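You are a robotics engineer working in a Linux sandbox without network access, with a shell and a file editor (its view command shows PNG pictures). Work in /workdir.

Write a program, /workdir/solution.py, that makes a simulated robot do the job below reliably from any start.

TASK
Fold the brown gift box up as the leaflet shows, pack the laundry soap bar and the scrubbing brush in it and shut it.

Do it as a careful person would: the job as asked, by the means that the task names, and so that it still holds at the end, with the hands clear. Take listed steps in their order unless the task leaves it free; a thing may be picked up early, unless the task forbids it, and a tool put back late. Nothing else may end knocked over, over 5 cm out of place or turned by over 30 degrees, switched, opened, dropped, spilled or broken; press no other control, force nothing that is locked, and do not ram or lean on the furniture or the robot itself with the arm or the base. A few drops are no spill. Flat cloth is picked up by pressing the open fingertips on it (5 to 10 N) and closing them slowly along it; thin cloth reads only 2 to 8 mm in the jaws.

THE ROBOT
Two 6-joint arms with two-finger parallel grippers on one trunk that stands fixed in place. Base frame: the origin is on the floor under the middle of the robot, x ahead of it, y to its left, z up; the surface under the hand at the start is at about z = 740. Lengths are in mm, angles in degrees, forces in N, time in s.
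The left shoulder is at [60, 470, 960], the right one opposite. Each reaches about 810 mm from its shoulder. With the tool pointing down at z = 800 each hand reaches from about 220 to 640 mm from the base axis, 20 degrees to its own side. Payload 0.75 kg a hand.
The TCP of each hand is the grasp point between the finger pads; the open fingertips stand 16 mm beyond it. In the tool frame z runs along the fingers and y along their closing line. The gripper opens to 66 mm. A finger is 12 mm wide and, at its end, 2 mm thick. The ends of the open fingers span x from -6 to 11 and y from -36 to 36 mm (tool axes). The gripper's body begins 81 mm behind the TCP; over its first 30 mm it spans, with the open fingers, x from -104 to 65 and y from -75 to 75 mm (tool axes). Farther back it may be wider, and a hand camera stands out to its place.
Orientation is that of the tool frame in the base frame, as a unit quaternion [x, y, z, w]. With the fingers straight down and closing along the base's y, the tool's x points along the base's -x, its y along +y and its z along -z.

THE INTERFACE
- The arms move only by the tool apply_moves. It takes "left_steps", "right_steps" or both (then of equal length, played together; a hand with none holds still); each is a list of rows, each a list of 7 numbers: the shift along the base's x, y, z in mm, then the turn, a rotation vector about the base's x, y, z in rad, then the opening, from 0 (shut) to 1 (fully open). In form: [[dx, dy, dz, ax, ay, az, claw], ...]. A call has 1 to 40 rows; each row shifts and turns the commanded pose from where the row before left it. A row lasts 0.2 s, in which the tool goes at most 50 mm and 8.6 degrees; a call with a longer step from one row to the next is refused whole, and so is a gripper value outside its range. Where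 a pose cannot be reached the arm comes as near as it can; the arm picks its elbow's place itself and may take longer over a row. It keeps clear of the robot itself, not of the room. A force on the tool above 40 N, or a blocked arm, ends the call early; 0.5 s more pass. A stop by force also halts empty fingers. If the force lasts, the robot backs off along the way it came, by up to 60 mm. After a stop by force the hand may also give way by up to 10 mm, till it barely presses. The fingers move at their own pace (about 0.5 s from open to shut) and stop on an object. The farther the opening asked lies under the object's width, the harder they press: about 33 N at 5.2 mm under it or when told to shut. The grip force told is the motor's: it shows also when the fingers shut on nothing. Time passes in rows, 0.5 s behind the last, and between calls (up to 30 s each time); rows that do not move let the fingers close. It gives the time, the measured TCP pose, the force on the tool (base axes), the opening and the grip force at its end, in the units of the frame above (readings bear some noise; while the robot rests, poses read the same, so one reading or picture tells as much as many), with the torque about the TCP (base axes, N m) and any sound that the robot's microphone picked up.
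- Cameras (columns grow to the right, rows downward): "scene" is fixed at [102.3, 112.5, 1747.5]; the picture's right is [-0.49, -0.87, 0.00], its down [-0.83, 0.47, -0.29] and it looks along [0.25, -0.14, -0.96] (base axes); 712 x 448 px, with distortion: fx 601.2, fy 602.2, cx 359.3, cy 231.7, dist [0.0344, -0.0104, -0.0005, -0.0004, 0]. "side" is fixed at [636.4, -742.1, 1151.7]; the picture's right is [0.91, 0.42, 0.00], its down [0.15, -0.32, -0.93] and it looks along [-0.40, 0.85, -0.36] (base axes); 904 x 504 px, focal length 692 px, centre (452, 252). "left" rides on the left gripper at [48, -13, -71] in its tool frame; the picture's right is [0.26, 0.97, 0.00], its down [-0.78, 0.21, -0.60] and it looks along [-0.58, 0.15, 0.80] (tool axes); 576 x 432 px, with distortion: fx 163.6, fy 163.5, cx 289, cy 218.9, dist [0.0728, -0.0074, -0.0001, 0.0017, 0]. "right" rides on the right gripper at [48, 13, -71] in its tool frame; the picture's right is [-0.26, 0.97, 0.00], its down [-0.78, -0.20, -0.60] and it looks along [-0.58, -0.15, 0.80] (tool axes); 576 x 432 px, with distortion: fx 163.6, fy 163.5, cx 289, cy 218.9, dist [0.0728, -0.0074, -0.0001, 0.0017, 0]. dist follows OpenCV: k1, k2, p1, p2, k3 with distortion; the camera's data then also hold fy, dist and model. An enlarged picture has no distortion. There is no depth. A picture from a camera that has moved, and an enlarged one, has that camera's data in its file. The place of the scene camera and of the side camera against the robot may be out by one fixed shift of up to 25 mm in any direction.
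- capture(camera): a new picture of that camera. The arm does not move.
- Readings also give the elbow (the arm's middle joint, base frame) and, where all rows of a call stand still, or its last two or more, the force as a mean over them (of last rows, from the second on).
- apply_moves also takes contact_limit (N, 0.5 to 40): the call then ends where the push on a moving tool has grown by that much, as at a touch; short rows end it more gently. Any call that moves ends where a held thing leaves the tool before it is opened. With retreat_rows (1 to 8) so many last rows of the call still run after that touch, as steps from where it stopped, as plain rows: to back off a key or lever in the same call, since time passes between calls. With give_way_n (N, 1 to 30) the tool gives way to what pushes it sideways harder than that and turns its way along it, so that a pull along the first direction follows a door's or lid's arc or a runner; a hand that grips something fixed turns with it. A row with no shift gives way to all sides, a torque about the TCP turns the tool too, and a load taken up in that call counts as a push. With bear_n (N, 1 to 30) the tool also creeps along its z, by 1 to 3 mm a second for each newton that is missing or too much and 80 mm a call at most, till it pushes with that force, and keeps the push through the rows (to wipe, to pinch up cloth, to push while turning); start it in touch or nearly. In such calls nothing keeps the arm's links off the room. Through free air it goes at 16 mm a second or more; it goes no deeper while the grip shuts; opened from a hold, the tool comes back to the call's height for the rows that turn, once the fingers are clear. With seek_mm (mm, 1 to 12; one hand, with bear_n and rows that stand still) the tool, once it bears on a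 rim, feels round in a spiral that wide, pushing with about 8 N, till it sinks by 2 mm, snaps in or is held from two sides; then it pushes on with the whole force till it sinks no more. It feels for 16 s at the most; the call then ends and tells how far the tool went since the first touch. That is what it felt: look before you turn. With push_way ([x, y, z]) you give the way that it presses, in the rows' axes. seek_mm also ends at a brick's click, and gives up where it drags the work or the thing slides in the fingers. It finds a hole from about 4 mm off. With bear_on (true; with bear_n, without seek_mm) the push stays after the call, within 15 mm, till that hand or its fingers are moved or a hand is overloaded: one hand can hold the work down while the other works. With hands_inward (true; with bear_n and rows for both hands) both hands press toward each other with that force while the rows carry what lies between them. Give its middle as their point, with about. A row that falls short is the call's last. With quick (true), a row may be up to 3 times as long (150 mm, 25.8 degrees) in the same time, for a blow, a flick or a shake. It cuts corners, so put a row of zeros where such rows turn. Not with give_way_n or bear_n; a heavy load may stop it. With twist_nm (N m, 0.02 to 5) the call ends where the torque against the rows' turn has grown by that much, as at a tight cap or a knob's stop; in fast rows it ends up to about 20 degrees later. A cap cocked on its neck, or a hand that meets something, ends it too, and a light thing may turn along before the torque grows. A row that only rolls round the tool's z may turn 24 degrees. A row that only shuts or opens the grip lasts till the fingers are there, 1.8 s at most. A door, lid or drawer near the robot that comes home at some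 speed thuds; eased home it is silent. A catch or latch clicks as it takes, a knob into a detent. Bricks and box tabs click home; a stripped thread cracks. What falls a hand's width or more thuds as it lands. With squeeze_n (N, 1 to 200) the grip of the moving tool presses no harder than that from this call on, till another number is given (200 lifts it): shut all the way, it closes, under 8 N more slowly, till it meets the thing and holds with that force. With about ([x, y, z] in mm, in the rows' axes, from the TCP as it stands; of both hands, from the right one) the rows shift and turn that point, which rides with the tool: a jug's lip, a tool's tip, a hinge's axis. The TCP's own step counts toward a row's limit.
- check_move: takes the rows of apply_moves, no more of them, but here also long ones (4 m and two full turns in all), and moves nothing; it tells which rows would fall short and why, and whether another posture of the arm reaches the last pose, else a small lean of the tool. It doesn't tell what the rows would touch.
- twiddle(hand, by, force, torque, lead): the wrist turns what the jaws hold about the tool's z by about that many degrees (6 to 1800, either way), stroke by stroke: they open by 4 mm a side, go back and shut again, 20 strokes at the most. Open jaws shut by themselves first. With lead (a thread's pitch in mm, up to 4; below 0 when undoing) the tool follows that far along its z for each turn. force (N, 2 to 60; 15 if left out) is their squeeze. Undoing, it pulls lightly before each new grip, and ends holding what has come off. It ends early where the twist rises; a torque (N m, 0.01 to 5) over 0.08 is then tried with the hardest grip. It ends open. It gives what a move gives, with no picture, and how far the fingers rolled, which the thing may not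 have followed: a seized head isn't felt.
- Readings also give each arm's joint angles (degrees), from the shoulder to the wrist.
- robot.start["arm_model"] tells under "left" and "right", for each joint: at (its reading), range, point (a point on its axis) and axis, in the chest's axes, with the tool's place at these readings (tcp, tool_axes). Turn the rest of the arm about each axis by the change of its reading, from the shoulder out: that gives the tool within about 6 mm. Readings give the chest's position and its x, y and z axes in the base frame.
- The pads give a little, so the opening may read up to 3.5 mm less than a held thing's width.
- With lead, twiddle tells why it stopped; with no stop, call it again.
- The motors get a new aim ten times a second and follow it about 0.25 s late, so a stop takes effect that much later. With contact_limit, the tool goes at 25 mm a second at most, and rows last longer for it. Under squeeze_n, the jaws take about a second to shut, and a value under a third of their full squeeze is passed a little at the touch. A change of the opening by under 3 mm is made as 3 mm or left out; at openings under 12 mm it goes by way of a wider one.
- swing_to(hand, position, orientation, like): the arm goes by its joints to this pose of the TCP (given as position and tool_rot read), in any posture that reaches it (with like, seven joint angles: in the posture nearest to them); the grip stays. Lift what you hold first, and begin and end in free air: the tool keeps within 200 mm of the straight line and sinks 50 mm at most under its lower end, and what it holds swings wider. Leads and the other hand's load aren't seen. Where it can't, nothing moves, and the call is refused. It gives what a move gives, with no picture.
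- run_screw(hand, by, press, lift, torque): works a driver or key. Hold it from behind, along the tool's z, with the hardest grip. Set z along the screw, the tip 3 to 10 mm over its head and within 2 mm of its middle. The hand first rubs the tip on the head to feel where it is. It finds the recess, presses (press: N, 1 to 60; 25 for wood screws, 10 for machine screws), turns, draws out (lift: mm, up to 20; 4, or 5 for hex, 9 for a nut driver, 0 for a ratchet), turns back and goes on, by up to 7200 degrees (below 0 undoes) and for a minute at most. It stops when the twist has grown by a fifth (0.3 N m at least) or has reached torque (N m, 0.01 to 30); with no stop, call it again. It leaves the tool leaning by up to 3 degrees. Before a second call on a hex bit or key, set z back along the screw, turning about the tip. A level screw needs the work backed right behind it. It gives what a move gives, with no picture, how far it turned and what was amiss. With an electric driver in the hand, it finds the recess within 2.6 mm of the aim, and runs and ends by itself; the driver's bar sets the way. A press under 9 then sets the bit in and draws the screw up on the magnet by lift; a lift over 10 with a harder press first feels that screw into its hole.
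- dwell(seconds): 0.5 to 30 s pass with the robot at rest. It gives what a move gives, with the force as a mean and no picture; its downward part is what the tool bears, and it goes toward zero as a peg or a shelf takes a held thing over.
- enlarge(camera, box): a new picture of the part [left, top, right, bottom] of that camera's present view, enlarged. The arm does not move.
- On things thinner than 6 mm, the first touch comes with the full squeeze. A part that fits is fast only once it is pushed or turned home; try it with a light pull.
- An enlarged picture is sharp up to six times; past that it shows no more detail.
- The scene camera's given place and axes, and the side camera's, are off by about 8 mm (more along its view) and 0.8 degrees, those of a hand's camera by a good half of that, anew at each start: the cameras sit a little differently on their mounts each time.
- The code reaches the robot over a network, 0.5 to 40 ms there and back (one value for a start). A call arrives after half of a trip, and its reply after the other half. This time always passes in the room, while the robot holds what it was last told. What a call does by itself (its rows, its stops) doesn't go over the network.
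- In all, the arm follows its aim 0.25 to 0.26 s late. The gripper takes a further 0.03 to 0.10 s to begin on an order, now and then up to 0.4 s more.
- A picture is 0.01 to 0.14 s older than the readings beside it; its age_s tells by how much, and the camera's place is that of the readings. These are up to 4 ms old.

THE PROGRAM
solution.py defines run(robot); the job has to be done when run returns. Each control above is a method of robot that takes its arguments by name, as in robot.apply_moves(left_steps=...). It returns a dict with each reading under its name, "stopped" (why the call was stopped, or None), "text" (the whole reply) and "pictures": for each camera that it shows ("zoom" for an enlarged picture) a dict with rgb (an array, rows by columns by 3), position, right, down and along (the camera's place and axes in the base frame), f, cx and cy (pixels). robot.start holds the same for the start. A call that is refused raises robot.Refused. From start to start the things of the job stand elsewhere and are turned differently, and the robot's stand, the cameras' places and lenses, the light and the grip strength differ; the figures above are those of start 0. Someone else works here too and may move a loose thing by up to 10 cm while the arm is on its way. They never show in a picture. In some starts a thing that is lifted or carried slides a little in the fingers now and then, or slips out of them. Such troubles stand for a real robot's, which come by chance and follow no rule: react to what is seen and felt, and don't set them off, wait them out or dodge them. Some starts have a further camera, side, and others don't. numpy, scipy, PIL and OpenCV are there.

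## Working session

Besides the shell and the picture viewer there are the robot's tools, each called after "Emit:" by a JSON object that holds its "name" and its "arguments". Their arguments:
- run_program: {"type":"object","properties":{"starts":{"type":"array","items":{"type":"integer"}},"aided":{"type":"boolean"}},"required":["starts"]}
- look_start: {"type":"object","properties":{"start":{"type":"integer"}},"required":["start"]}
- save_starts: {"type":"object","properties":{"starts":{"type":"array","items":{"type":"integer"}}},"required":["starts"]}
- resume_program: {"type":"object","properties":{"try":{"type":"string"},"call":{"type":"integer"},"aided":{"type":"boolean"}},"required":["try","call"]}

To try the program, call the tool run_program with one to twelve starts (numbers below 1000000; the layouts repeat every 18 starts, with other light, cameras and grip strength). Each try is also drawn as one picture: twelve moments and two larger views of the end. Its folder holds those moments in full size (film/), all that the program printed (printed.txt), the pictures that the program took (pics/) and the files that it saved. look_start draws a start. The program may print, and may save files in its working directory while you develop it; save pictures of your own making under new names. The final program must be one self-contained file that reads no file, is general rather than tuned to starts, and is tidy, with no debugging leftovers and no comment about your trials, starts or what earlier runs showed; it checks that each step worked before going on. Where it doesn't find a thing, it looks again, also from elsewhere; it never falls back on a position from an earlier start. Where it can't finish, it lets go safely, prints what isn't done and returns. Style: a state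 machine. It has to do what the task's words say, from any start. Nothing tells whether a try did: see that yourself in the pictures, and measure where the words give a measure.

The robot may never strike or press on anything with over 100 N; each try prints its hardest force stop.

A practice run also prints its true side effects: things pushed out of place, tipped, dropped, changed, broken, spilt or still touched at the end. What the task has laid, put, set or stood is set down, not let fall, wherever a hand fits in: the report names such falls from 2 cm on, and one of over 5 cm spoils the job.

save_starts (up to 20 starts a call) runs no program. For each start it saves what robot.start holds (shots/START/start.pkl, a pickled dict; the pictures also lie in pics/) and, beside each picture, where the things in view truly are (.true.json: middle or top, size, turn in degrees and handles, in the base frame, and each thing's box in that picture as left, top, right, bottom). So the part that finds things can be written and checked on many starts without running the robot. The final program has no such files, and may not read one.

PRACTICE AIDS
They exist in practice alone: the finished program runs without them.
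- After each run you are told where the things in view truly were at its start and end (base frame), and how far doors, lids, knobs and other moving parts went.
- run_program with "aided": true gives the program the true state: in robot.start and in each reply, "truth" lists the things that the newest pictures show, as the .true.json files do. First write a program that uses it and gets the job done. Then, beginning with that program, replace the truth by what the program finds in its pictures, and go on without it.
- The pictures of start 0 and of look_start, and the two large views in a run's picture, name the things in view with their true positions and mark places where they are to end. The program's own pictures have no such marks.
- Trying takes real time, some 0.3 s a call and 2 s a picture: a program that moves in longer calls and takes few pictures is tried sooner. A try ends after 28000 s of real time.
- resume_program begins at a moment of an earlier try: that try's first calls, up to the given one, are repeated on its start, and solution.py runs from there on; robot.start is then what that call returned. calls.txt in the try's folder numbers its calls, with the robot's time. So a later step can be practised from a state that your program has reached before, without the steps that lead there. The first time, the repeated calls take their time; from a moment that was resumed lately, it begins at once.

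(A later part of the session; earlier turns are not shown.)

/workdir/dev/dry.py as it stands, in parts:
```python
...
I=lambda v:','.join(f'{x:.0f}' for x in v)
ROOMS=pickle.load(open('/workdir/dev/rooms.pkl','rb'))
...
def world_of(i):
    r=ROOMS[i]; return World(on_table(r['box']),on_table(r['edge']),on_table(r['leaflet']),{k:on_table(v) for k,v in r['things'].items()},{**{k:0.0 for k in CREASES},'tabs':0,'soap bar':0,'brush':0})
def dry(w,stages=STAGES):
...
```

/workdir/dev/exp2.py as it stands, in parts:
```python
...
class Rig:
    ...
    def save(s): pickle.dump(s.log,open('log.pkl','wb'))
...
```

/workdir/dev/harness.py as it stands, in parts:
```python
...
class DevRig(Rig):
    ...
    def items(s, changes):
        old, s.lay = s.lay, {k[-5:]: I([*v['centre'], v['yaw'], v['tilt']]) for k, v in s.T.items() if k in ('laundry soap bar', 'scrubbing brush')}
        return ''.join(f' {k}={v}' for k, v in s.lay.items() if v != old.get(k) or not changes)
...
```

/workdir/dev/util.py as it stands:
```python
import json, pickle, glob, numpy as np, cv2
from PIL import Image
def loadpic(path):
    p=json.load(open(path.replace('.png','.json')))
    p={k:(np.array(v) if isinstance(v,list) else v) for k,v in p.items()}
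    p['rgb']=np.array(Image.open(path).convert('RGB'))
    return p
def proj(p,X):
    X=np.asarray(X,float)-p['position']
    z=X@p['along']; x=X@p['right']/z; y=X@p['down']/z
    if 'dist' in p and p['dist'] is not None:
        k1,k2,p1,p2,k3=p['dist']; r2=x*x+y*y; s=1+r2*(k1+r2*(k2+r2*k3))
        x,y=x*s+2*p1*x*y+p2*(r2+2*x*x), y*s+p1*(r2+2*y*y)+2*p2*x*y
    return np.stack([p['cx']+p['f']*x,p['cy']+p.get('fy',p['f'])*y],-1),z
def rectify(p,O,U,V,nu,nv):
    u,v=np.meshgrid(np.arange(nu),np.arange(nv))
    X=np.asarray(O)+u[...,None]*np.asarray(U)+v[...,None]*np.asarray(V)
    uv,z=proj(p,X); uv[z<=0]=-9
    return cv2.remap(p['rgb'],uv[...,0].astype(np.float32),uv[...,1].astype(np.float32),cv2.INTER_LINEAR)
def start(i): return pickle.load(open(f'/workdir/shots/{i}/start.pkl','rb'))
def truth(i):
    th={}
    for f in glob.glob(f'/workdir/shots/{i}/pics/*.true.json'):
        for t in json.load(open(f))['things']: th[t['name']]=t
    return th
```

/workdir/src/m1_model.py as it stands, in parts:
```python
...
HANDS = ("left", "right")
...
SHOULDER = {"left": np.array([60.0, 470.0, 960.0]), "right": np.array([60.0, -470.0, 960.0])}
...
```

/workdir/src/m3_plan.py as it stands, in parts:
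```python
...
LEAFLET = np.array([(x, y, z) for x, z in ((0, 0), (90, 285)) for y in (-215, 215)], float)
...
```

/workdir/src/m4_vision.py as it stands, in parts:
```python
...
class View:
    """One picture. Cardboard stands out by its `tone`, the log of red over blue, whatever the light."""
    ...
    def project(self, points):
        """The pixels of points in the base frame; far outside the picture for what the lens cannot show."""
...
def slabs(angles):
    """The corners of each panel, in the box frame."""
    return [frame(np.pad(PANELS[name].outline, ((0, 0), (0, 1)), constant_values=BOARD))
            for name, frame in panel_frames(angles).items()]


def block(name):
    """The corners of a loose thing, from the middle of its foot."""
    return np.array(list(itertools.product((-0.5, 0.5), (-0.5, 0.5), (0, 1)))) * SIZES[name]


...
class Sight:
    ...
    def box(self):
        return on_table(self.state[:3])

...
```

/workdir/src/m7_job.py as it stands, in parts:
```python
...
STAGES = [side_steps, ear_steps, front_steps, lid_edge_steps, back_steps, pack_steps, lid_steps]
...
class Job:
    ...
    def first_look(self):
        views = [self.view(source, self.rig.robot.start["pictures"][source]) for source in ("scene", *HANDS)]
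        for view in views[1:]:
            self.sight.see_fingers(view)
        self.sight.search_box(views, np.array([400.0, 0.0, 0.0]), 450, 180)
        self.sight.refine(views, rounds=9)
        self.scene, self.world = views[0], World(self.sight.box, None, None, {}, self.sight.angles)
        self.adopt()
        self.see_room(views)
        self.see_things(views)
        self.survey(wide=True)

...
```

View /workdir/pics/a.png

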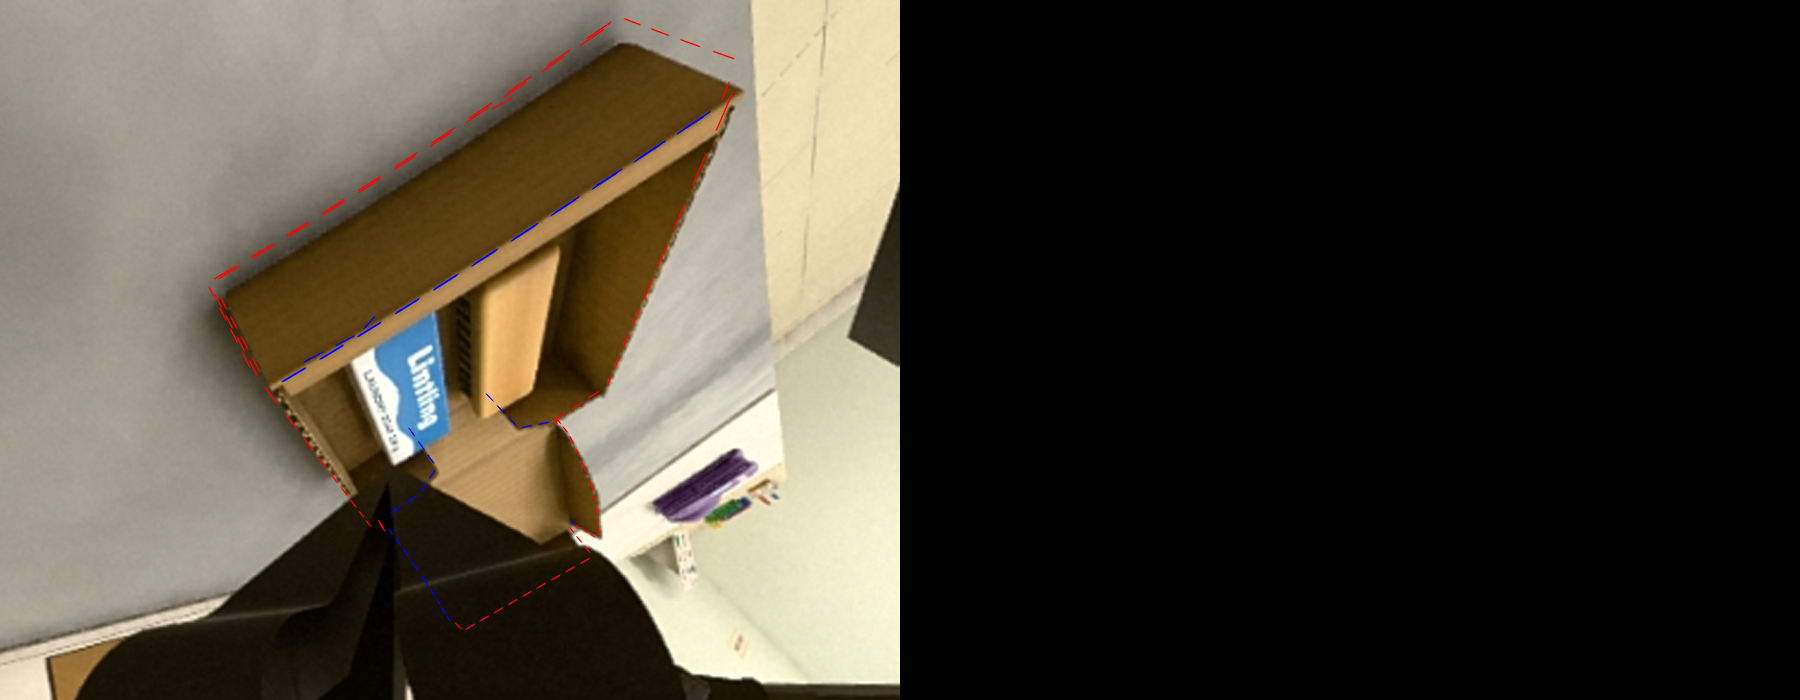

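```bash
cd /workdir; cat dev/mont.py; python3 -c "
from PIL import Image
a=[Image.open('runs/066_start15/pics/%d_zoom.png'%i) for i in (788,789)]
a=[i.resize((650,int(650*i.size[1]/i.size[0]))) for i in a]
m=Image.new('RGB',(1300,max(i.size[1] for i in a)))
for k,i in enumerate(a): m.paste(i,(650*k,0))
m.save('pics/a.png')"
```

```text
import sys,glob
from PIL import Image, ImageDraw
# usage: mont.py run cols width [indices or names...]
run=sorted(glob.glob('/workdir/runs/'+sys.argv[1]+'*'))[-1]; cols=int(sys.argv[2]); w=int(sys.argv[3])
fs=[f for f in sorted(glob.glob(run+'/pics/*.png')) if not f.split('/')[-1].startswith('000')]
if len(sys.argv)>4:
    sel=[]
    for a in sys.argv[4:]:
        if ':' in a: i,j=a.split(':'); sel+=fs[int(i) if i else None:int(j) if j else None]
        elif a.lstrip('-').isdigit(): sel.append(fs[int(a)])
        else: sel+=sorted(glob.glob(run+'/'+a))
    fs=sel
ims=[Image.open(f).convert('RGB') for f in fs]
ims=[i.resize((w,int(i.size[1]*w/i.size[0])),Image.LANCZOS) for i in ims]
h=max(i.size[1] for i in ims)
M=Image.new('RGB',(w*cols,h*((len(ims)+cols-1)//cols)))
for k,(i,f) in enumerate(zip(ims,fs)):
    ImageDraw.Draw(i).text((3,3),f.split('/')[-1],fill=(255,0,0)); M.paste(i,((k%cols)*w,(k//cols)*h))
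M.save('/workdir/pics/a.png'); print(run,len(fs),M.size)
```

View /workdir/pics/a.png

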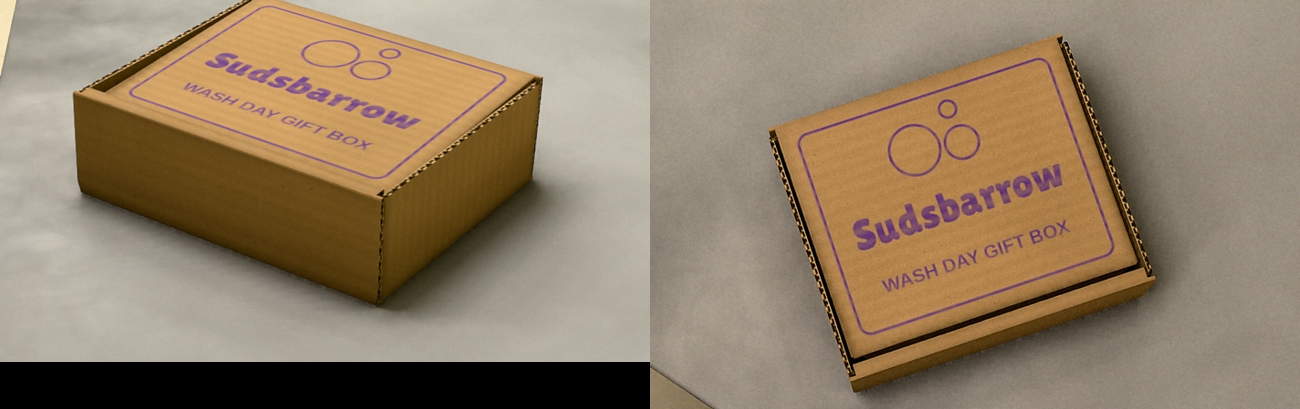

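```bash
cd /workdir; cat dev/dry.py; cat dev/build.sh; cat dev/t1.py; cat dev/resume.py; cat src/m1_model.py
```

```text
# usage: dry.py [layouts] : the planner's whole sequence, offline
from vt import *
I=lambda v:','.join(f'{x:.0f}' for x in v)
ROOMS=pickle.load(open('/workdir/dev/rooms.pkl','rb'))
ROOMS[13]['edge']=np.array([125,125,44.]); ROOMS[5]['edge']=np.array([290,0,0.])
def world_of(i):
    r=ROOMS[i]; return World(on_table(r['box']),on_table(r['edge']),on_table(r['leaflet']),{k:on_table(v) for k,v in r['things'].items()},{**{k:0.0 for k in CREASES},'tabs':0,'soap bar':0,'brush':0})
def dry(w,stages=STAGES):
    out=[]
    for stage in stages:
        for n in range(16):
            steps=stage(w.angles)
            if not steps: break
            plans=[(p,s) for s in steps if (p:=best_plan(s,w)) and p.cost<BEARABLE]
            try:
                if plans:
                    p,s=min(plans,key=lambda x:x[0].cost); w.angles={**w.angles,**s.result}; out.append(f"{type(s).__name__[0]}{''.join(x[0] for x in s.name.split())}{p.cost:.0f}")
                    if stage is pack_steps: del w.things[s.name]
                elif stage is pack_steps and not any(within_grasp(s.name,w) for s in steps):
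                    s,p=plan_fetch(steps[0].name,w); w.things[s.name]=Frame(np.eye(3),s.shift)@w.things[s.name]; out.append(f'Fetch({I(s.shift)}){p.cost:.0f}')
                else:
                    t=time.time(); goal=choose_place(w,steps,steps_ahead(stage,w.angles)); t=time.time()-t; legs=''
                    for _ in range(3):
                        m=plan_move(w,goal)
                        if not m: legs+='!'; break
                        s,p=m; w.box=on_table(s.places[-1] if hasattr(s,'places') else w.box.flat()+s.shift); legs+=f'{type(s).__name__[0]}{p.cost:.0f}'
                        if np.allclose(w.box.flat()[:2],goal[:2],atol=1) and abs(wrap(w.box.flat()[2]-goal[2]))<1: break
                    out.append(f"[{I(goal)} {legs} {t:.0f}s]")
            except Trouble as e: return ' '.join(out)+f' FAIL {steps[0].name}: {e}'
    return ' '.join(out)
if __name__=='__main__':
    for i in map(int,sys.argv[1:]): print(i,I(ROOMS[i]['box']),dry(world_of(i)),flush=True)
#!/bin/bash
# dev/build.sh [dev files...]  -> solution.py
cd /workdir
cat src/m*.py "$@" > solution.py
python3 -c "import ast;ast.parse(open('solution.py').read())"

def main(job):
    if not SAVED: job.first_look(); job.room()
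    for stage in FOLDING[:2]:
        job.stage(stage, 9)
    job.stage(lambda a: front_steps(a) if a['front wall'] < 25 else [], 5)
# usage: resume.py RUN CALL -> dev/saved.py (put it after harness.py in the build)
import sys,glob,pickle,base64
m=pickle.load(open(glob.glob('/workdir/runs/'+sys.argv[1]+'*')[-1]+'/marks.pkl','rb'))
if len(sys.argv)<3: print(list(m)); sys.exit()
open('/workdir/dev/saved.py','w').write('\nSAVED = %r\n'%base64.b64encode(pickle.dumps(m[int(sys.argv[2])])))
"""Folds the gift box, packs the soap bar and the brush into it and shuts it.

Lengths are in mm, forces in N, angles in degrees unless a name says otherwise.
Box frame: origin on the table under the middle of the base, y toward the lid, z up.
"""
import functools
import heapq
import itertools
from dataclasses import dataclass, replace

import cv2
import numpy as np
from scipy.spatial.transform import Rotation

HANDS = ("left", "right")
OTHER = {"left": "right", "right": "left"}
X, Y, Z = np.eye(3)
TABLE_Z = 740.0


class Trouble(Exception):
    """A step did not go as it should; the state machine looks again and decides."""


# ---------------------------------------------------------------- small geometry

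def sind(a):
    return np.sin(np.radians(a))


def cosd(a):
    return np.cos(np.radians(a))


def unit(v):
    v = np.asarray(v, float)
    return v / np.linalg.norm(v, axis=-1, keepdims=True)


def capped(v, most):
    return v * min(1.0, most / max(np.linalg.norm(v), 1e-9))


def wrap(a):
    return (a + 180.0) % 360.0 - 180.0


def from_rotvec(v):
    return cv2.Rodrigues(np.asarray(v, float))[0]


def to_rotvec(rot):
    return Rotation.from_matrix(rot).as_rotvec()


def turn(axis, degrees):
    return from_rotvec(np.asarray(axis, float) * np.radians(degrees))


def tool_axes(z, y):
    """The tool's orientation with the fingers along z, closing as nearly as may be along y."""
    z = unit(z)
    y = unit(y - z * (y @ z))
    return np.stack([np.cross(y, z), y, z], 1)


@dataclass
class Frame:
    """A rigid transform."""
    rot: np.ndarray
    origin: np.ndarray

    def __call__(self, points):
        return np.asarray(points, float) @ self.rot.T + self.origin

    def __matmul__(self, inner):
        return Frame(self.rot @ inner.rot, self(inner.origin))

    def inverse(self):
        return Frame(self.rot.T, -self.origin @ self.rot)

    def flat(self):
        """Its place on the table as x, y and yaw."""
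        return np.array([*self.origin[:2], np.degrees(np.arctan2(self.rot[1, 0], self.rot[0, 0]))])


def on_table(place):
    return Frame(turn(Z, place[2]), np.array([place[0], place[1], TABLE_Z]))


def cuboid_distance(points, low, high):
    """Signed distance from points to an upright cuboid."""
    beyond = np.maximum(np.subtract(low, points), np.subtract(points, high))
    return np.linalg.norm(np.maximum(beyond, 0), axis=-1) + np.minimum(beyond.max(-1), 0)


# ---------------------------------------------------------------- the blank

BOARD = 2.8


@dataclass
class Panel:
    """A stiff part of the blank, as it lies flat. Its crease runs across `out`, `at` from the middle."""
    parent: str
    out: np.ndarray
    at: float
    outline: np.ndarray

    @property
    def length(self):
        return (self.outline @ self.out[:2]).max() - self.at


def make_panels():
    def both_halves(half):
        return np.array(half + [(-x, y) for x, y in half[::-1]], float)

    panels = {
        "base": Panel("", Y, 0.0, both_halves([(91.5, -76.5), (91.5, 76.5)])),
        "front wall": Panel("base", -Y, 76.5, both_halves([(93, -133.3), (93, -76.5)])),
        "wall top": Panel("front wall", -Y, 133.3, both_halves([(89.5, -140.2), (89.5, -133.3)])),
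        "inner wall": Panel("wall top", -Y, 140.2, both_halves([(86, -195.8), (89, -140.2)])),
        "back wall": Panel("base", Y, 76.5, both_halves([(92, 76.5), (92, 133.8)])),
        "lid": Panel("back wall", Y, 133.8, both_halves([(88, 133.8), (88, 276.8)])),
        "lid flap": Panel("lid", Y, 276.8, both_halves([(83, 276.8), (73, 325.4)])),
    }
    side = np.array([(91.5, -74.6), (148.6, -74.6), (148.6, 74.6), (91.5, 74.6)])
    ear = np.array([(95.3, 73.2), (147, 73.2), (147, 113), (137.2, 133), (95.3, 133)])
    wing = np.array([(87, 138.8), (106, 146.7), (120.5, 164.5), (136, 193.5), (136, 251), (87, 270.3)])
    for name, s in (("left", -1), ("right", 1)):
        panels[f"{name} side"] = Panel("base", s * X, 91.5, side * (s, 1))
        panels[f"{name} front ear"] = Panel(f"{name} side", -Y, 73.2, ear * (s, -1))
        panels[f"{name} back ear"] = Panel(f"{name} side", Y, 73.2, ear * (s, 1))
        panels[f"{name} lid wing"] = Panel("lid", s * X, 87.0, wing * (s, 1))
    return panels


PANELS = make_panels()
CREASES = [name for name in PANELS if name != "base"]
SIDES = ["left side", "right side"]
EARS = ["left front ear", "right front ear", "left back ear", "right back ear"]
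WINGS = ["left lid wing", "right lid wing"]
ROLL = ["front wall", "wall top", "inner wall"]
LID = ["back wall", "lid", "lid flap", *WINGS]


def lineage(name):
    """A panel and those that it hangs on."""
    return [name, *lineage(PANELS[name].parent)] if name else []


def crease_axis(name):
    """A point on a panel's crease and the direction about which it folds up, on the flat blank."""
    panel = PANELS[name]
    return panel.out * panel.at + Z * BOARD / 2, np.cross(panel.out, Z)


def panel_frames(angles):
    """Where each panel of the flat blank goes, in the box frame, at these crease angles."""
    frames = {"base": Frame(np.eye(3), np.zeros(3))}
    for name in CREASES:
        point, axis = crease_axis(name)
        rot = turn(axis, angles.get(name, 0.0))
        frames[name] = frames[PANELS[name].parent] @ Frame(rot, point - rot @ point)
    return frames


def box_distance(points, angles, skip=()):
    """Distance from points in the box frame to the nearest panel."""
    nearest = np.full(points.shape[:-1], np.inf)
    for name, frame in panel_frames(angles).items():
        if name not in skip:
            outline = PANELS[name].outline
            local = (points - frame.origin) @ frame.rot
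            nearest = np.minimum(nearest, cuboid_distance(local, [*outline.min(0), 0], [*outline.max(0), BOARD]))
    return nearest


# ---------------------------------------------------------------- the arms

SHOULDER = {"left": np.array([60.0, 470.0, 960.0]), "right": np.array([60.0, -470.0, 960.0])}
MIRROR = {"left": -1, "right": 1}
UPPER_ARM, FOREARM, WRIST_TO_TCP, ELBOW_OFFSET = 305.94, 300.0, 199.8, 11.31
JOINT_STIFFNESS = np.array([78.0, 260.0, 210.0, 55.0, 110.0, 20.0])  # N m per rad
JOINT_PLAY = np.array([0.13, 0.8, 0.47, 0.17, 0.26, 0.17])
JOINT_SAG = np.array([0.0, 1.3, 0.15, 0.0, 0.0, 0.0])
JAW = 66.0
TIP = np.array([3.2, 0.0, 16.0])
TRUNK_RADIUS = 85.0
PLATFORM = ([-400, -590, 780], [172, 590, 843])


def arm_forward(hand, q):
    """The TCP's position, the tool's orientation and the Jacobian (m, rad) at six joint angles."""
    s, shoulder = MIRROR[hand], SHOULDER[hand]
    waist = turn(Z, s * q[0])
    elbow = shoulder + waist @ turn(Y, q[1] + ELBOW_OFFSET)[:, 2] * UPPER_ARM
    forearm = waist @ turn(Y, q[1] + q[2])
    wrist = elbow + forearm[:, 2] * FOREARM
    rolled = forearm @ turn(Z, s * q[3])
    rot = rolled @ turn(Y, q[4]) @ turn(Z, s * q[5])
    tcp = wrist + rot[:, 2] * WRIST_TO_TCP
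    axes = np.array([s * Z, waist[:, 1], waist[:, 1], s * forearm[:, 2], rolled[:, 1], s * rot[:, 2]])
    levers = (tcp - np.array([shoulder, shoulder, elbow, wrist, wrist, wrist])) / 1000
    return tcp, rot, np.hstack([np.cross(axes, levers), axes]).T


def arm_inverse(hand, tcp, rot):
    """Joint angles, the stretch from shoulder to wrist, the wrist and the elbow, for arrays of poses."""
    s = MIRROR[hand]
    wrist = tcp - rot[..., 2] * WRIST_TO_TCP
    w = wrist - SHOULDER[hand]
    stretch = np.linalg.norm(w, axis=-1)
    d = np.clip(stretch, 50, UPPER_ARM + FOREARM - 0.1)
    azimuth = np.arctan2(w[..., 1], w[..., 0])
    slope = np.arctan2(np.hypot(w[..., 0], w[..., 1]), w[..., 2])
    upper = slope - np.arccos((UPPER_ARM ** 2 + d ** 2 - FOREARM ** 2) / (2 * UPPER_ARM * d))
    fore = slope + np.arccos((FOREARM ** 2 + d ** 2 - UPPER_ARM ** 2) / (2 * FOREARM * d))
    ca, sa, cf, sf = np.cos(azimuth), np.sin(azimuth), np.cos(fore), np.sin(fore)
    axes = np.stack([np.stack(row, -1) for row in
                     ((ca * cf, sa * cf, -sf), (-sa, ca, 0 * ca), (ca * sf, sa * sf, cf))], -2)
    m = axes @ rot
    upper = upper - np.radians(ELBOW_OFFSET)
    q = np.stack([s * azimuth, upper, fore - upper, s * np.arctan2(m[..., 1, 2], m[..., 0, 2]),
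                  np.arccos(np.clip(m[..., 2, 2], -1, 1)), s * np.arctan2(m[..., 2, 1], -m[..., 2, 0])], -1)
    return np.degrees(q), stretch, wrist, wrist - axes[..., 2, :] * FOREARM


# The corners of a fingertip, from the middle of its pad, and the edges that run from them toward the hand.
FINGER_CORNERS = np.array([(x, y, 0.0) for x in (-6, 6) for y in (0, 2)])
FINGER_EDGES = np.array([(x, y, -1.0) for x in (-0.34, 0.34) for y in (0.1, 0.45)])

# The hand as spheres (x, y, z, radius) in the tool frame. A finger's y counts from its pad's tip.
FINGER_BALLS = np.array([(2, 4.5, -2, 9), (-4, 9, -20, 11), (7, 9, -20, 11), (-13, 15, -46, 14), (15, 15, -46, 14),
                         (0, 17, -66, 18)], float)
BODY_BALLS = np.array([*[(x, y, -88, 18) for x in (-9, 9) for y in (-63, -32, 32, 63)], (0, 0, -90, 24),
                       (48, 0, -86, 19), (-18, 0, -116, 34), (-60, 0, -122, 18), (-86, 0, -116, 26),
                       (-104, 0, -106, 26), (0, 0, -155, 36), (0, 0, -200, 38)], float)
FOREARM_BALLS = np.linspace(0.17, 1, 6)
HAND_RADII = np.concatenate([FINGER_BALLS[:, 3], FINGER_BALLS[:, 3], BODY_BALLS[:, 3]])
ARM_RADII = np.concatenate([HAND_RADII, np.full(len(FOREARM_BALLS), 36.0)])
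FINGER_COUNT = 2 * len(FINGER_BALLS)


def hand_balls(tcp, rot, width):
    """The centres of the hand's spheres for arrays of poses and openings."""
    side = np.concatenate([np.ones(len(FINGER_BALLS)), -np.ones(len(FINGER_BALLS)), np.zeros(len(BODY_BALLS))])
    local = np.concatenate([FINGER_BALLS[:, :3], FINGER_BALLS[:, :3] * (1, -1, 1), BODY_BALLS[:, :3]])
    local = local + np.multiply.outer(np.multiply.outer(np.asarray(width) / 2, side), Y)
    return local @ np.swapaxes(rot, -1, -2) + tcp[..., None, :]


def arm_balls(hand, tcp, rot, width):
    """The centres of the spheres of the hand and the forearm."""
    _, _, wrist, elbow = arm_inverse(hand, tcp, rot)
    forearm = wrist[..., None, :] + (elbow - wrist)[..., None, :] * FOREARM_BALLS[:, None]
    return np.concatenate([hand_balls(tcp, rot, width), forearm], -2)


def arm_gap(one, others):
    """The least gap between one arm's spheres (any number of poses) and each of the other arm's poses."""
    a = one.reshape(-1, 3).astype(np.float32) - np.float32([400, 0, 800])
    b = others.astype(np.float32) - np.float32([400, 0, 800])
    square = (b * b).sum(-1)[..., None] + (a * a).sum(-1) - 2 * b @ a.T
    gaps = np.sqrt(np.maximum(square, 0)) - np.resize(ARM_RADII, len(a)).astype(np.float32)
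    return (gaps.min(-1) - ARM_RADII).min(-1)
```

```bash
cd /workdir; dev/build.sh; head -12 dev/vt.py; cd dev; export OMP_NUM_THREADS=1 OPENBLAS_NUM_THREADS=1; (timeout 560 python3 dry.py 0 3 4 5 6 7 8 > /tmp/d1.txt 2>&1 &) ; timeout 560 python3 dry.py 10 12 16 1 2 13 14 17 > /tmp/d2.txt 2>&1; cat /tmp/d1.txt /tmp/d2.txt
```

```text
# offline helpers for vision work
import sys,glob,pickle,json,time; sys.path.insert(0,'/workdir/dev')
from util import loadpic,start,truth
from PIL import Image
exec(''.join(open(f).read() for f in sorted(glob.glob('/workdir/src/m*.py'))))
np.set_printoptions(precision=1,suppress=True,linewidth=200)
def overlay(pic,view,box,angles,zoom=1.5,mask=False):
    im=cv2.resize(pic['rgb'],None,fx=zoom,fy=zoom,interpolation=cv2.INTER_CUBIC).copy()
    if mask:
        m=cv2.resize(view.maps[...,2],None,fx=zoom,fy=zoom)<0.5; im[m]=im[m]//2+np.uint8([40,0,90])
    c=OUTLINE.contours(view,*OUTLINE.posed(box,angles))
    a,b=(view.project(c.middle+s*c.span) for s in (-.3,.3))
0 335,76,-25 Nrs1 Frs2 [390,60,72 C0 17s] Nls2 Fls1 Trbe2 Tlfe3 Trfe4 Srs0 [435,30,0 C0 6s] Tlbe2 Sls1 Niw2 Rfw1 Riw3 Nlf0 Nllw1 Nrlw2 [480,-90,27 C0 23s] Frlw1 Flf1 [300,-60,288 C1 5s] Fllw2 Rbw2 Pb0 Psb0 [367,-90,324 C0 1s] Sl1
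3 429,33,-4 Nls1 [320,100,-4 D0 25s] Nrs0 Frs3 [412,30,63 C0 19s] Fls1 Trbe2 Tlfe2 Tlbe3 Sls0 [367,30,333 C1 20s] Trfe2 Srs1 Niw1 Rfw1 Riw2 Nlf0 Nllw1 [547,-90,36 C1 21s] Nrlw1 Frlw1 Flf1 Fllw2 [390,0,324 C0 4s] Rbw1 Pb0 Psb0 Sl1
4 490,21,4 [500,10,4 D0 14s] Nls2 Fls3 [435,0,45 C0 16s] Nrs0 Frs1 Trbe2 Tlfe2 [435,0,333 C0 18s] Trfe2 Srs2 Tlbe2 Sls1 Niw1 Rfw1 Riw2 Nlf0 Nllw2 [548,-60,45 C1 22s] Nrlw1 Frlw0 Fllw2 Flf2 [413,0,324 C1 5s] Rbw1 Pb0 Psb1 Sl1
5 468,-27,-5 Nls1 Fls4 [413,0,63 C0 20s] Nrs0 Frs1 Trbe2 Tlfe2 Tlbe3 Sls0 [390,30,333 C1 14s] Trfe2 Srs1 Niw1 Rfw1 Riw2 Nlf0 Nllw1 [525,-120,45 C0 23s] Nrlw1 Frlw0 Flf2 Fllw3 [390,0,324 C0 4s] Rbw1 Psb0 Pb0 Sl1
6 366,19,-17 Nrs2 Frs2 [390,60,72 C1 15s] Nls2 Fls1 Trbe2 Tlfe3 Trfe4 Srs0 [435,30,-9 C1 6s] Tlbe2 Sls1 Niw2 Rfw0 Riw3 Nlf0 Nllw1 [435,-120,27 C0 19s] Nrlw1 Frlw1 Flf1 FAIL left lid wing: no place on the table suits the next step
10 368,22,-15 Nrs2 Frs3 [390,0,54 C1 20s] Nls1 Fls1 Tlfe2 Trbe2 [412,-60,342 C0 20s] Trfe2 Srs2 Tlbe2 Sls1 Niw0 Rfw1 Riw1 Nlf0 Nllw1 [323,-210,324 C0 23s] Fllw1 Flf1 Nrlw2 Frlw3 [367,0,324 C0 3s] Rbw1 Pb0 Psb1 Sl2
12 440,101,-1 Nls0 Nrs4 [480,40,-1 D0 17s] Fls3 [413,30,63 C0 27s] Frs1 Trbe2 Tlfe2 Tlbe3 Sls0 [368,30,333 C1 24s] Trfe2 Srs1 Niw1 Rfw1 Riw2 Nlf0 Nllw1 [548,-90,45 C1 34s] Nrlw1 Frlw0 Flf2 Fllw2 [390,0,324 C0 5s] Rbw1 Pb0 Psb0 Sl1
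16 358,32,1 Nrs2 Frs4 [412,60,63 C0 20s] Nls1 Fls1 Trbe3 Tlfe3 Tlbe3 Sls0 [368,30,333 C1 22s] Trfe2 Srs1 Niw1 Rfw1 Riw2 Nlf0 Nllw1 [525,-180,36 C0 23s] Flf1 Nrlw2 Frlw1 Fllw3 [390,0,324 C0 4s] Rbw1 Psb0 Pb0 Sl1
1 353,105,32 Nrs0 Frs1 [345,120,54 C0 12s] Nls1 Fls2 Tlfe2 Trbe3 Trfe4 Srs0 [435,90,81 C0 7s] Tlbe2 Sls0 [322,180,0 C0 5s] Niw1 Rfw1 [345,30,342 C1 14s] Riw2 Nlf0 Nllw2 Nrlw2 [547,210,126 C1 17s] Frlw2 Flf2 Fllw3 FAIL back wall: no place on the table suits the next step
2 441,229,59 Nls0 Nrs0 [320,250,59 D0 10s] Frs3 FAIL left side: no place on the table suits the next step
13 284,198,-167 Nls0 Fls2 FAIL right side: no place on the table suits the next step
14 313,175,18 Nrs0 Frs1 [278,270,63 C0 7s] Nls1 FAIL left side: no place on the table suits the next step
17 349,199,74 Nls0 Nrs0 Frs2 Fls3 FAIL left front ear: no place on the table suits the next step
```

```bash
cd /workdir; cat /tmp/d1.txt | cut -c1-60 | tail -3
cat > dev/rooms.py <<'E'
# usage: rooms.py layouts... : top view of the rooms
from dry import *
def draw(w,extra=()):
    S=0.5; im=np.full((470,620,3),255,np.uint8)
    P=lambda p:(int((620-p[1])*S),int((900-p[0])*S))
    def poly(pts,c,t=1): cv2.polylines(im,[np.int32([P(p) for p in pts])],True,c,t,cv2.LINE_AA)
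    poly([(0,-590),(172,-590),(172,590),(0,590)],(90,90,90))
    poly(w.edge([(0,-900,0),(0,900,0)]),(0,0,255)); poly(w.leaflet(LEAFLET[[0,1,3,2]]),(0,150,0),2)
    for c in slabs(w.angles): poly(w.box(c),(170,100,20))
    for k,f in w.things.items(): poly(f(block(k)[[0,2,6,4]]),(255,0,0) if k=='brush' else (0,120,255),2)
    for h in HANDS: cv2.circle(im,P(SHOULDER[h]),int(545*S),(200,200,200),1); cv2.circle(im,P(SHOULDER[h]),4,(0,0,0),-1)
    for x in range(200,900,100): cv2.putText(im,str(x),(2,P((x,0))[1]),0,.35,(0,0,0))
    cv2.line(im,P((0,0)),P((900,0)),(220,220,220))
    return im
if __name__=='__main__':
    ims=[draw(world_of(int(i))) for i in sys.argv[1:]]
    for i,im in zip(sys.argv[1:],ims): cv2.putText(im,i,(40,25),0,.8,(0,0,0),2)
    while len(ims)%3: ims.append(ims[0]*0)
    M=np.vstack([np.hstack(ims[i:i+3]) for i in range(0,len(ims),3)]); Image.fromarray(M).resize((1400,int(M.shape[0]*1400/M.shape[1])),Image.LANCZOS).save('/workdir/pics/a.png')
E
cd dev; python3 rooms.py 1 2 9 13 14 17 6 11 4; python3 -c "
from dry import *
for i in range(18):
    r=ROOMS[i]; print(i,I(r['box']),'edge',I(r['edge']),'leaf',I(r['leaflet']),*[k+' '+I(v) for k,v in r['things'].items()])"
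```

```text
4 490,21,4 [500,10,4 D0 14s] Nls2 Fls3 [435,0,45 C0 16s] Nrs
5 468,-27,-5 Nls1 Fls4 [413,0,63 C0 20s] Nrs0 Frs1 Trbe2 Tlf
6 366,19,-17 Nrs2 Frs2 [390,60,72 C1 15s] Nls2 Fls1 Trbe2 Tl
0 335,76,-25 edge 180,0,0 leaf 636,96,-4 soap bar 299,-271,88 brush 428,-247,-18
1 353,105,32 edge 102,113,48 leaf 512,416,42 soap bar 486,-139,98 brush 595,-107,-58
2 441,229,59 edge 127,122,44 leaf 528,436,48 soap bar 592,-75,164 brush 432,-23,-107
3 429,33,-4 edge 228,0,0 leaf 648,204,6 soap bar 600,-265,159 brush 469,-245,-35
4 490,21,4 edge 332,0,0 leaf 752,208,-6 soap bar 438,-277,-160 brush 594,-252,152
5 468,-27,-5 edge 290,0,0 leaf 676,140,0 soap bar 328,-262,-50 brush 510,-340,28
6 366,19,-17 edge 192,0,0 leaf 632,88,-6 soap bar 292,-232,177 brush 474,-276,-43
7 450,24,-2 edge 284,10,2 leaf 784,132,0 soap bar 411,-309,-38 brush 617,-281,-100
8 372,-11,-12 edge 184,0,0 leaf 652,-44,-4 soap bar 309,-364,-177 brush 487,-254,-123
9 405,123,78 edge 122,127,46 leaf 600,284,28 soap bar 567,-108,-90 brush 696,-182,119
10 368,22,-15 edge 184,0,0 leaf 640,100,-2 soap bar 268,-358,-53 brush 529,-373,176
11 323,115,-170 edge 184,0,0 leaf 644,100,-8 soap bar 389,-311,79 brush 521,-266,75
12 440,101,-1 edge 236,0,0 leaf 716,128,-2 soap bar 421,-251,-123 brush 598,-252,65
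13 284,198,-167 edge 125,125,44 leaf 524,340,42 soap bar 520,-171,-135 brush 571,114,113
14 313,175,18 edge 129,125,44 leaf 400,472,44 soap bar 611,-104,79 brush 538,77,39
15 398,58,38 edge 232,0,0 leaf 692,-12,12 soap bar 357,-330,12 brush 336,-225,8
16 358,32,1 edge 228,0,0 leaf 668,104,-4 soap bar 393,-266,144 brush 552,-363,79
17 349,199,74 edge 119,124,46 leaf 444,504,52 soap bar 448,-23,-142 brush 604,-97,-167
```

View /workdir/pics/a.png

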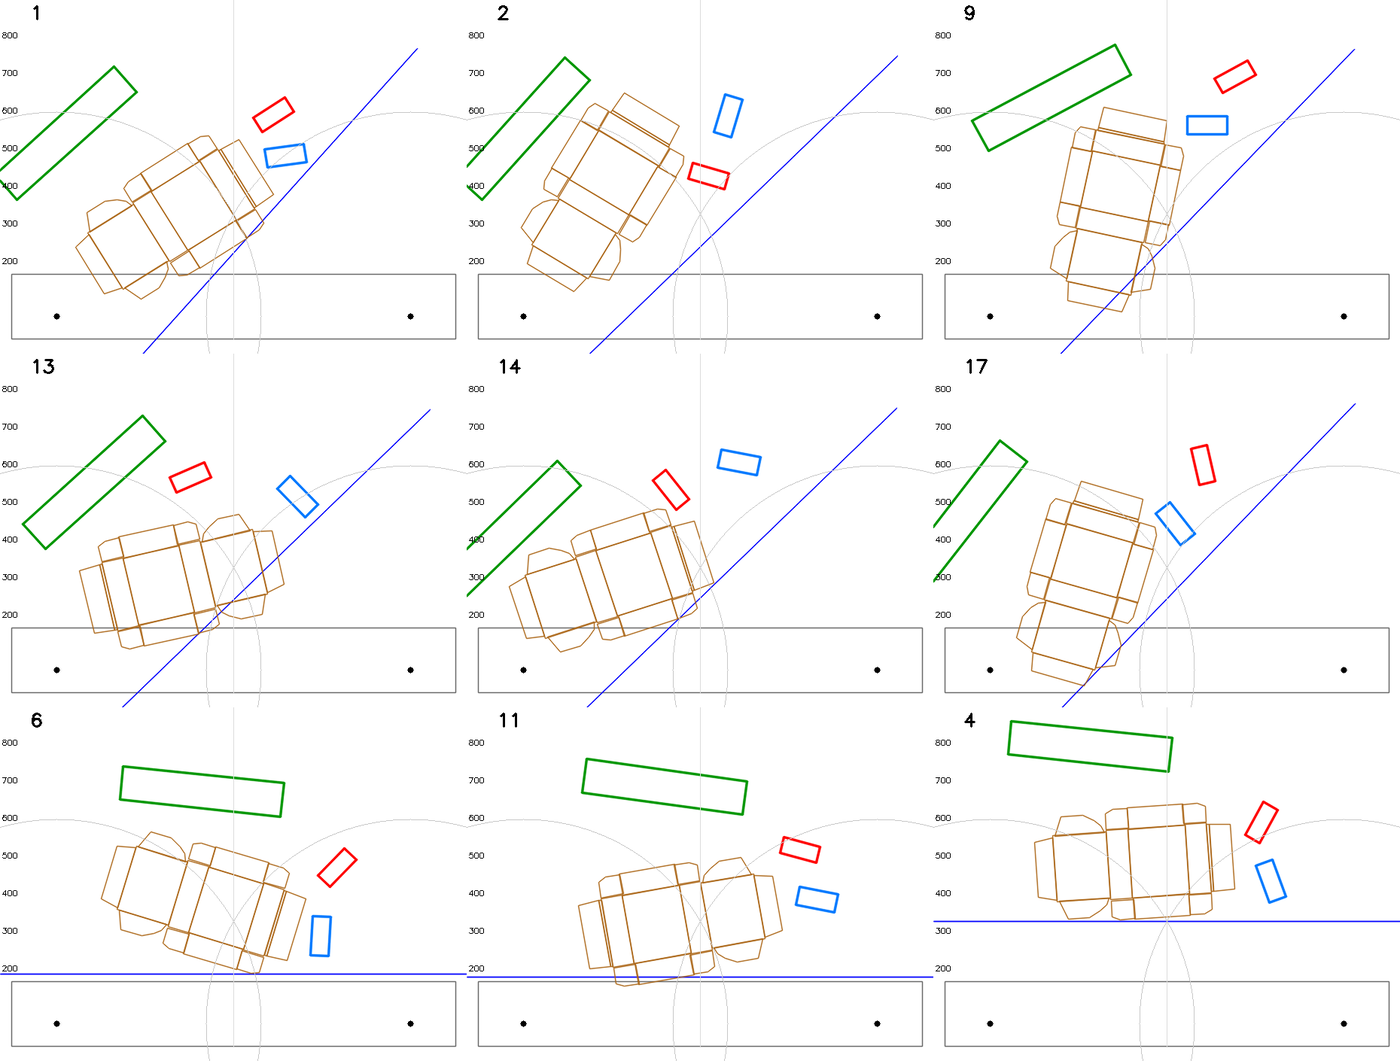

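```bash
cd /workdir/dev; cat > dry2.py <<'E'
from dry import *
for i in map(int,sys.argv[1:]):
    w=world_of(i); w.things={}
    print(i,I(ROOMS[i]['box']),dry(w,[s for s in STAGES if s is not pack_steps]),flush=True)
E
export OMP_NUM_THREADS=1 OPENBLAS_NUM_THREADS=1; (timeout 560 python3 dry2.py 2 13 6 > /tmp/d1.txt 2>&1 &) ; timeout 560 python3 dry2.py 14 17 1 > /tmp/d2.txt 2>&1; sleep 20; cat /tmp/d1.txt /tmp/d2.txt
```

```text
2 441,229,59 Nls0 Nrs0 [440,40,59 D0 44s] Frs0 Fls1 Trbe2 Tlfe3 Tlbe3 Sls0 [435,30,171 C0 17s] Trfe2 Srs1 Niw1 Rfw0 Riw3 Nllw1 [592,210,126 C0 28s] Nlf0 Fllw1 Nrlw1 Flf2 Frlw2 [368,0,207 C1 6s] Rbw1 Sl1
13 284,198,-167 Nls0 Fls2 [390,30,270 C0 15s] Nrs1 Frs1 Tlbe3 Trfe3 Tlfe3 Sls0 Trbe4 Srs0 [390,60,180 C1 8s] Niw0 Rfw0 Riw2 Nllw2 [570,-120,54 C3 24s] Fllw1 Nlf1 Nrlw1 Frlw1 Flf2 [367,0,333 C1 4s] Rbw1 Sl1
6 366,19,-17 Nrs2 Frs2 [390,60,72 C1 11s] Nls2 Fls1 Trbe2 Tlfe3 Trfe4 Srs0 [435,30,-9 C1 5s] Tlbe2 Sls1 Niw2 Rfw0 Riw3 Nlf0 Nllw1 [412,-120,18 C0 21s] Nrlw1 Frlw1 Flf1 [300,0,288 C1 4s] Fllw3 Rbw2 [323,0,333 C0 1s] Sl1
14 313,175,18 Nrs0 Frs1 [457,30,27 C1 16s] Nls0 Fls2 Tlfe2 Trbe2 [435,30,144 C1 21s] Trfe2 Srs0 Tlbe2 Sls1 Niw1 Rfw1 [435,-60,0 C1 11s] Riw2 Nlf0 Nllw1 Nrlw3 Flf4 [322,30,261 C0 11s] Frlw1 Fllw3 Rbw2 [368,90,216 C0 1s] Sl1
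17 349,199,74 Nls0 Nrs0 Frs2 Fls3 [435,0,0 C0 34s] Tlfe2 Tlbe2 Sls1 Trfe4 [367,30,36 C0 24s] Trbe2 Srs0 Niw1 Rfw0 Riw3 Nrlw1 [548,-90,36 C0 17s] Nlf1 Frlw1 Nllw1 Flf1 Fllw2 [390,0,324 C0 6s] Rbw1 Sl1
1 353,105,32 Nrs0 Frs1 [390,0,270 C1C1 18s] Nls0 Fls1 Tlfe3 Trfe3 Trbe3 Srs0 Tlbe3 Sls0 [390,60,180 C1 10s] Niw0 Rfw0 Riw2 Nllw2 [548,210,135 C0 25s] Nlf0 Fllw1 Nrlw1 Flf2 Frlw3 [368,0,207 C1 5s] Rbw1 Sl1
```

```bash
cd /workdir/dev; cat > v20.py <<'E'
from dry import *
ims=[]
for i in map(int,sys.argv[1:]):
    s=start(i); p=s['pictures']['scene']; v=View('scene',p)
    xs,ys=np.meshgrid(np.arange(1050,0,-3.),np.arange(850,-650,-3.),indexing='ij')
    px=np.float32(v.project(np.dstack([xs,ys,xs*0+740])))
    im=cv2.remap(p['rgb'],px[...,0],px[...,1],cv2.INTER_LINEAR)
    P=lambda x,y:(int((850-y)/3),int((1050-x)/3))
    for x in range(200,1000,200):
        for y in range(-600,801,200): cv2.drawMarker(im,P(x,y),(255,0,0),0,5)
    for h in HANDS: cv2.circle(im,P(*SHOULDER[h][:2]),int(690/3),(0,255,255),1)
    cv2.circle(im,P(440,20),int(330/3),(0,0,255),1)
    cv2.putText(im,str(i),(10,25),0,.8,(255,0,0),2); ims.append(im)
M=np.vstack([np.hstack(ims[i:i+3]) for i in range(0,len(ims),3)]); Image.fromarray(M).resize((1400,int(M.shape[0]*1400/M.shape[1])),Image.LANCZOS).save('/workdir/pics/a.png')
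E
python3 v20.py 1 2 9 13 14 35
```

```text
(no output)
```

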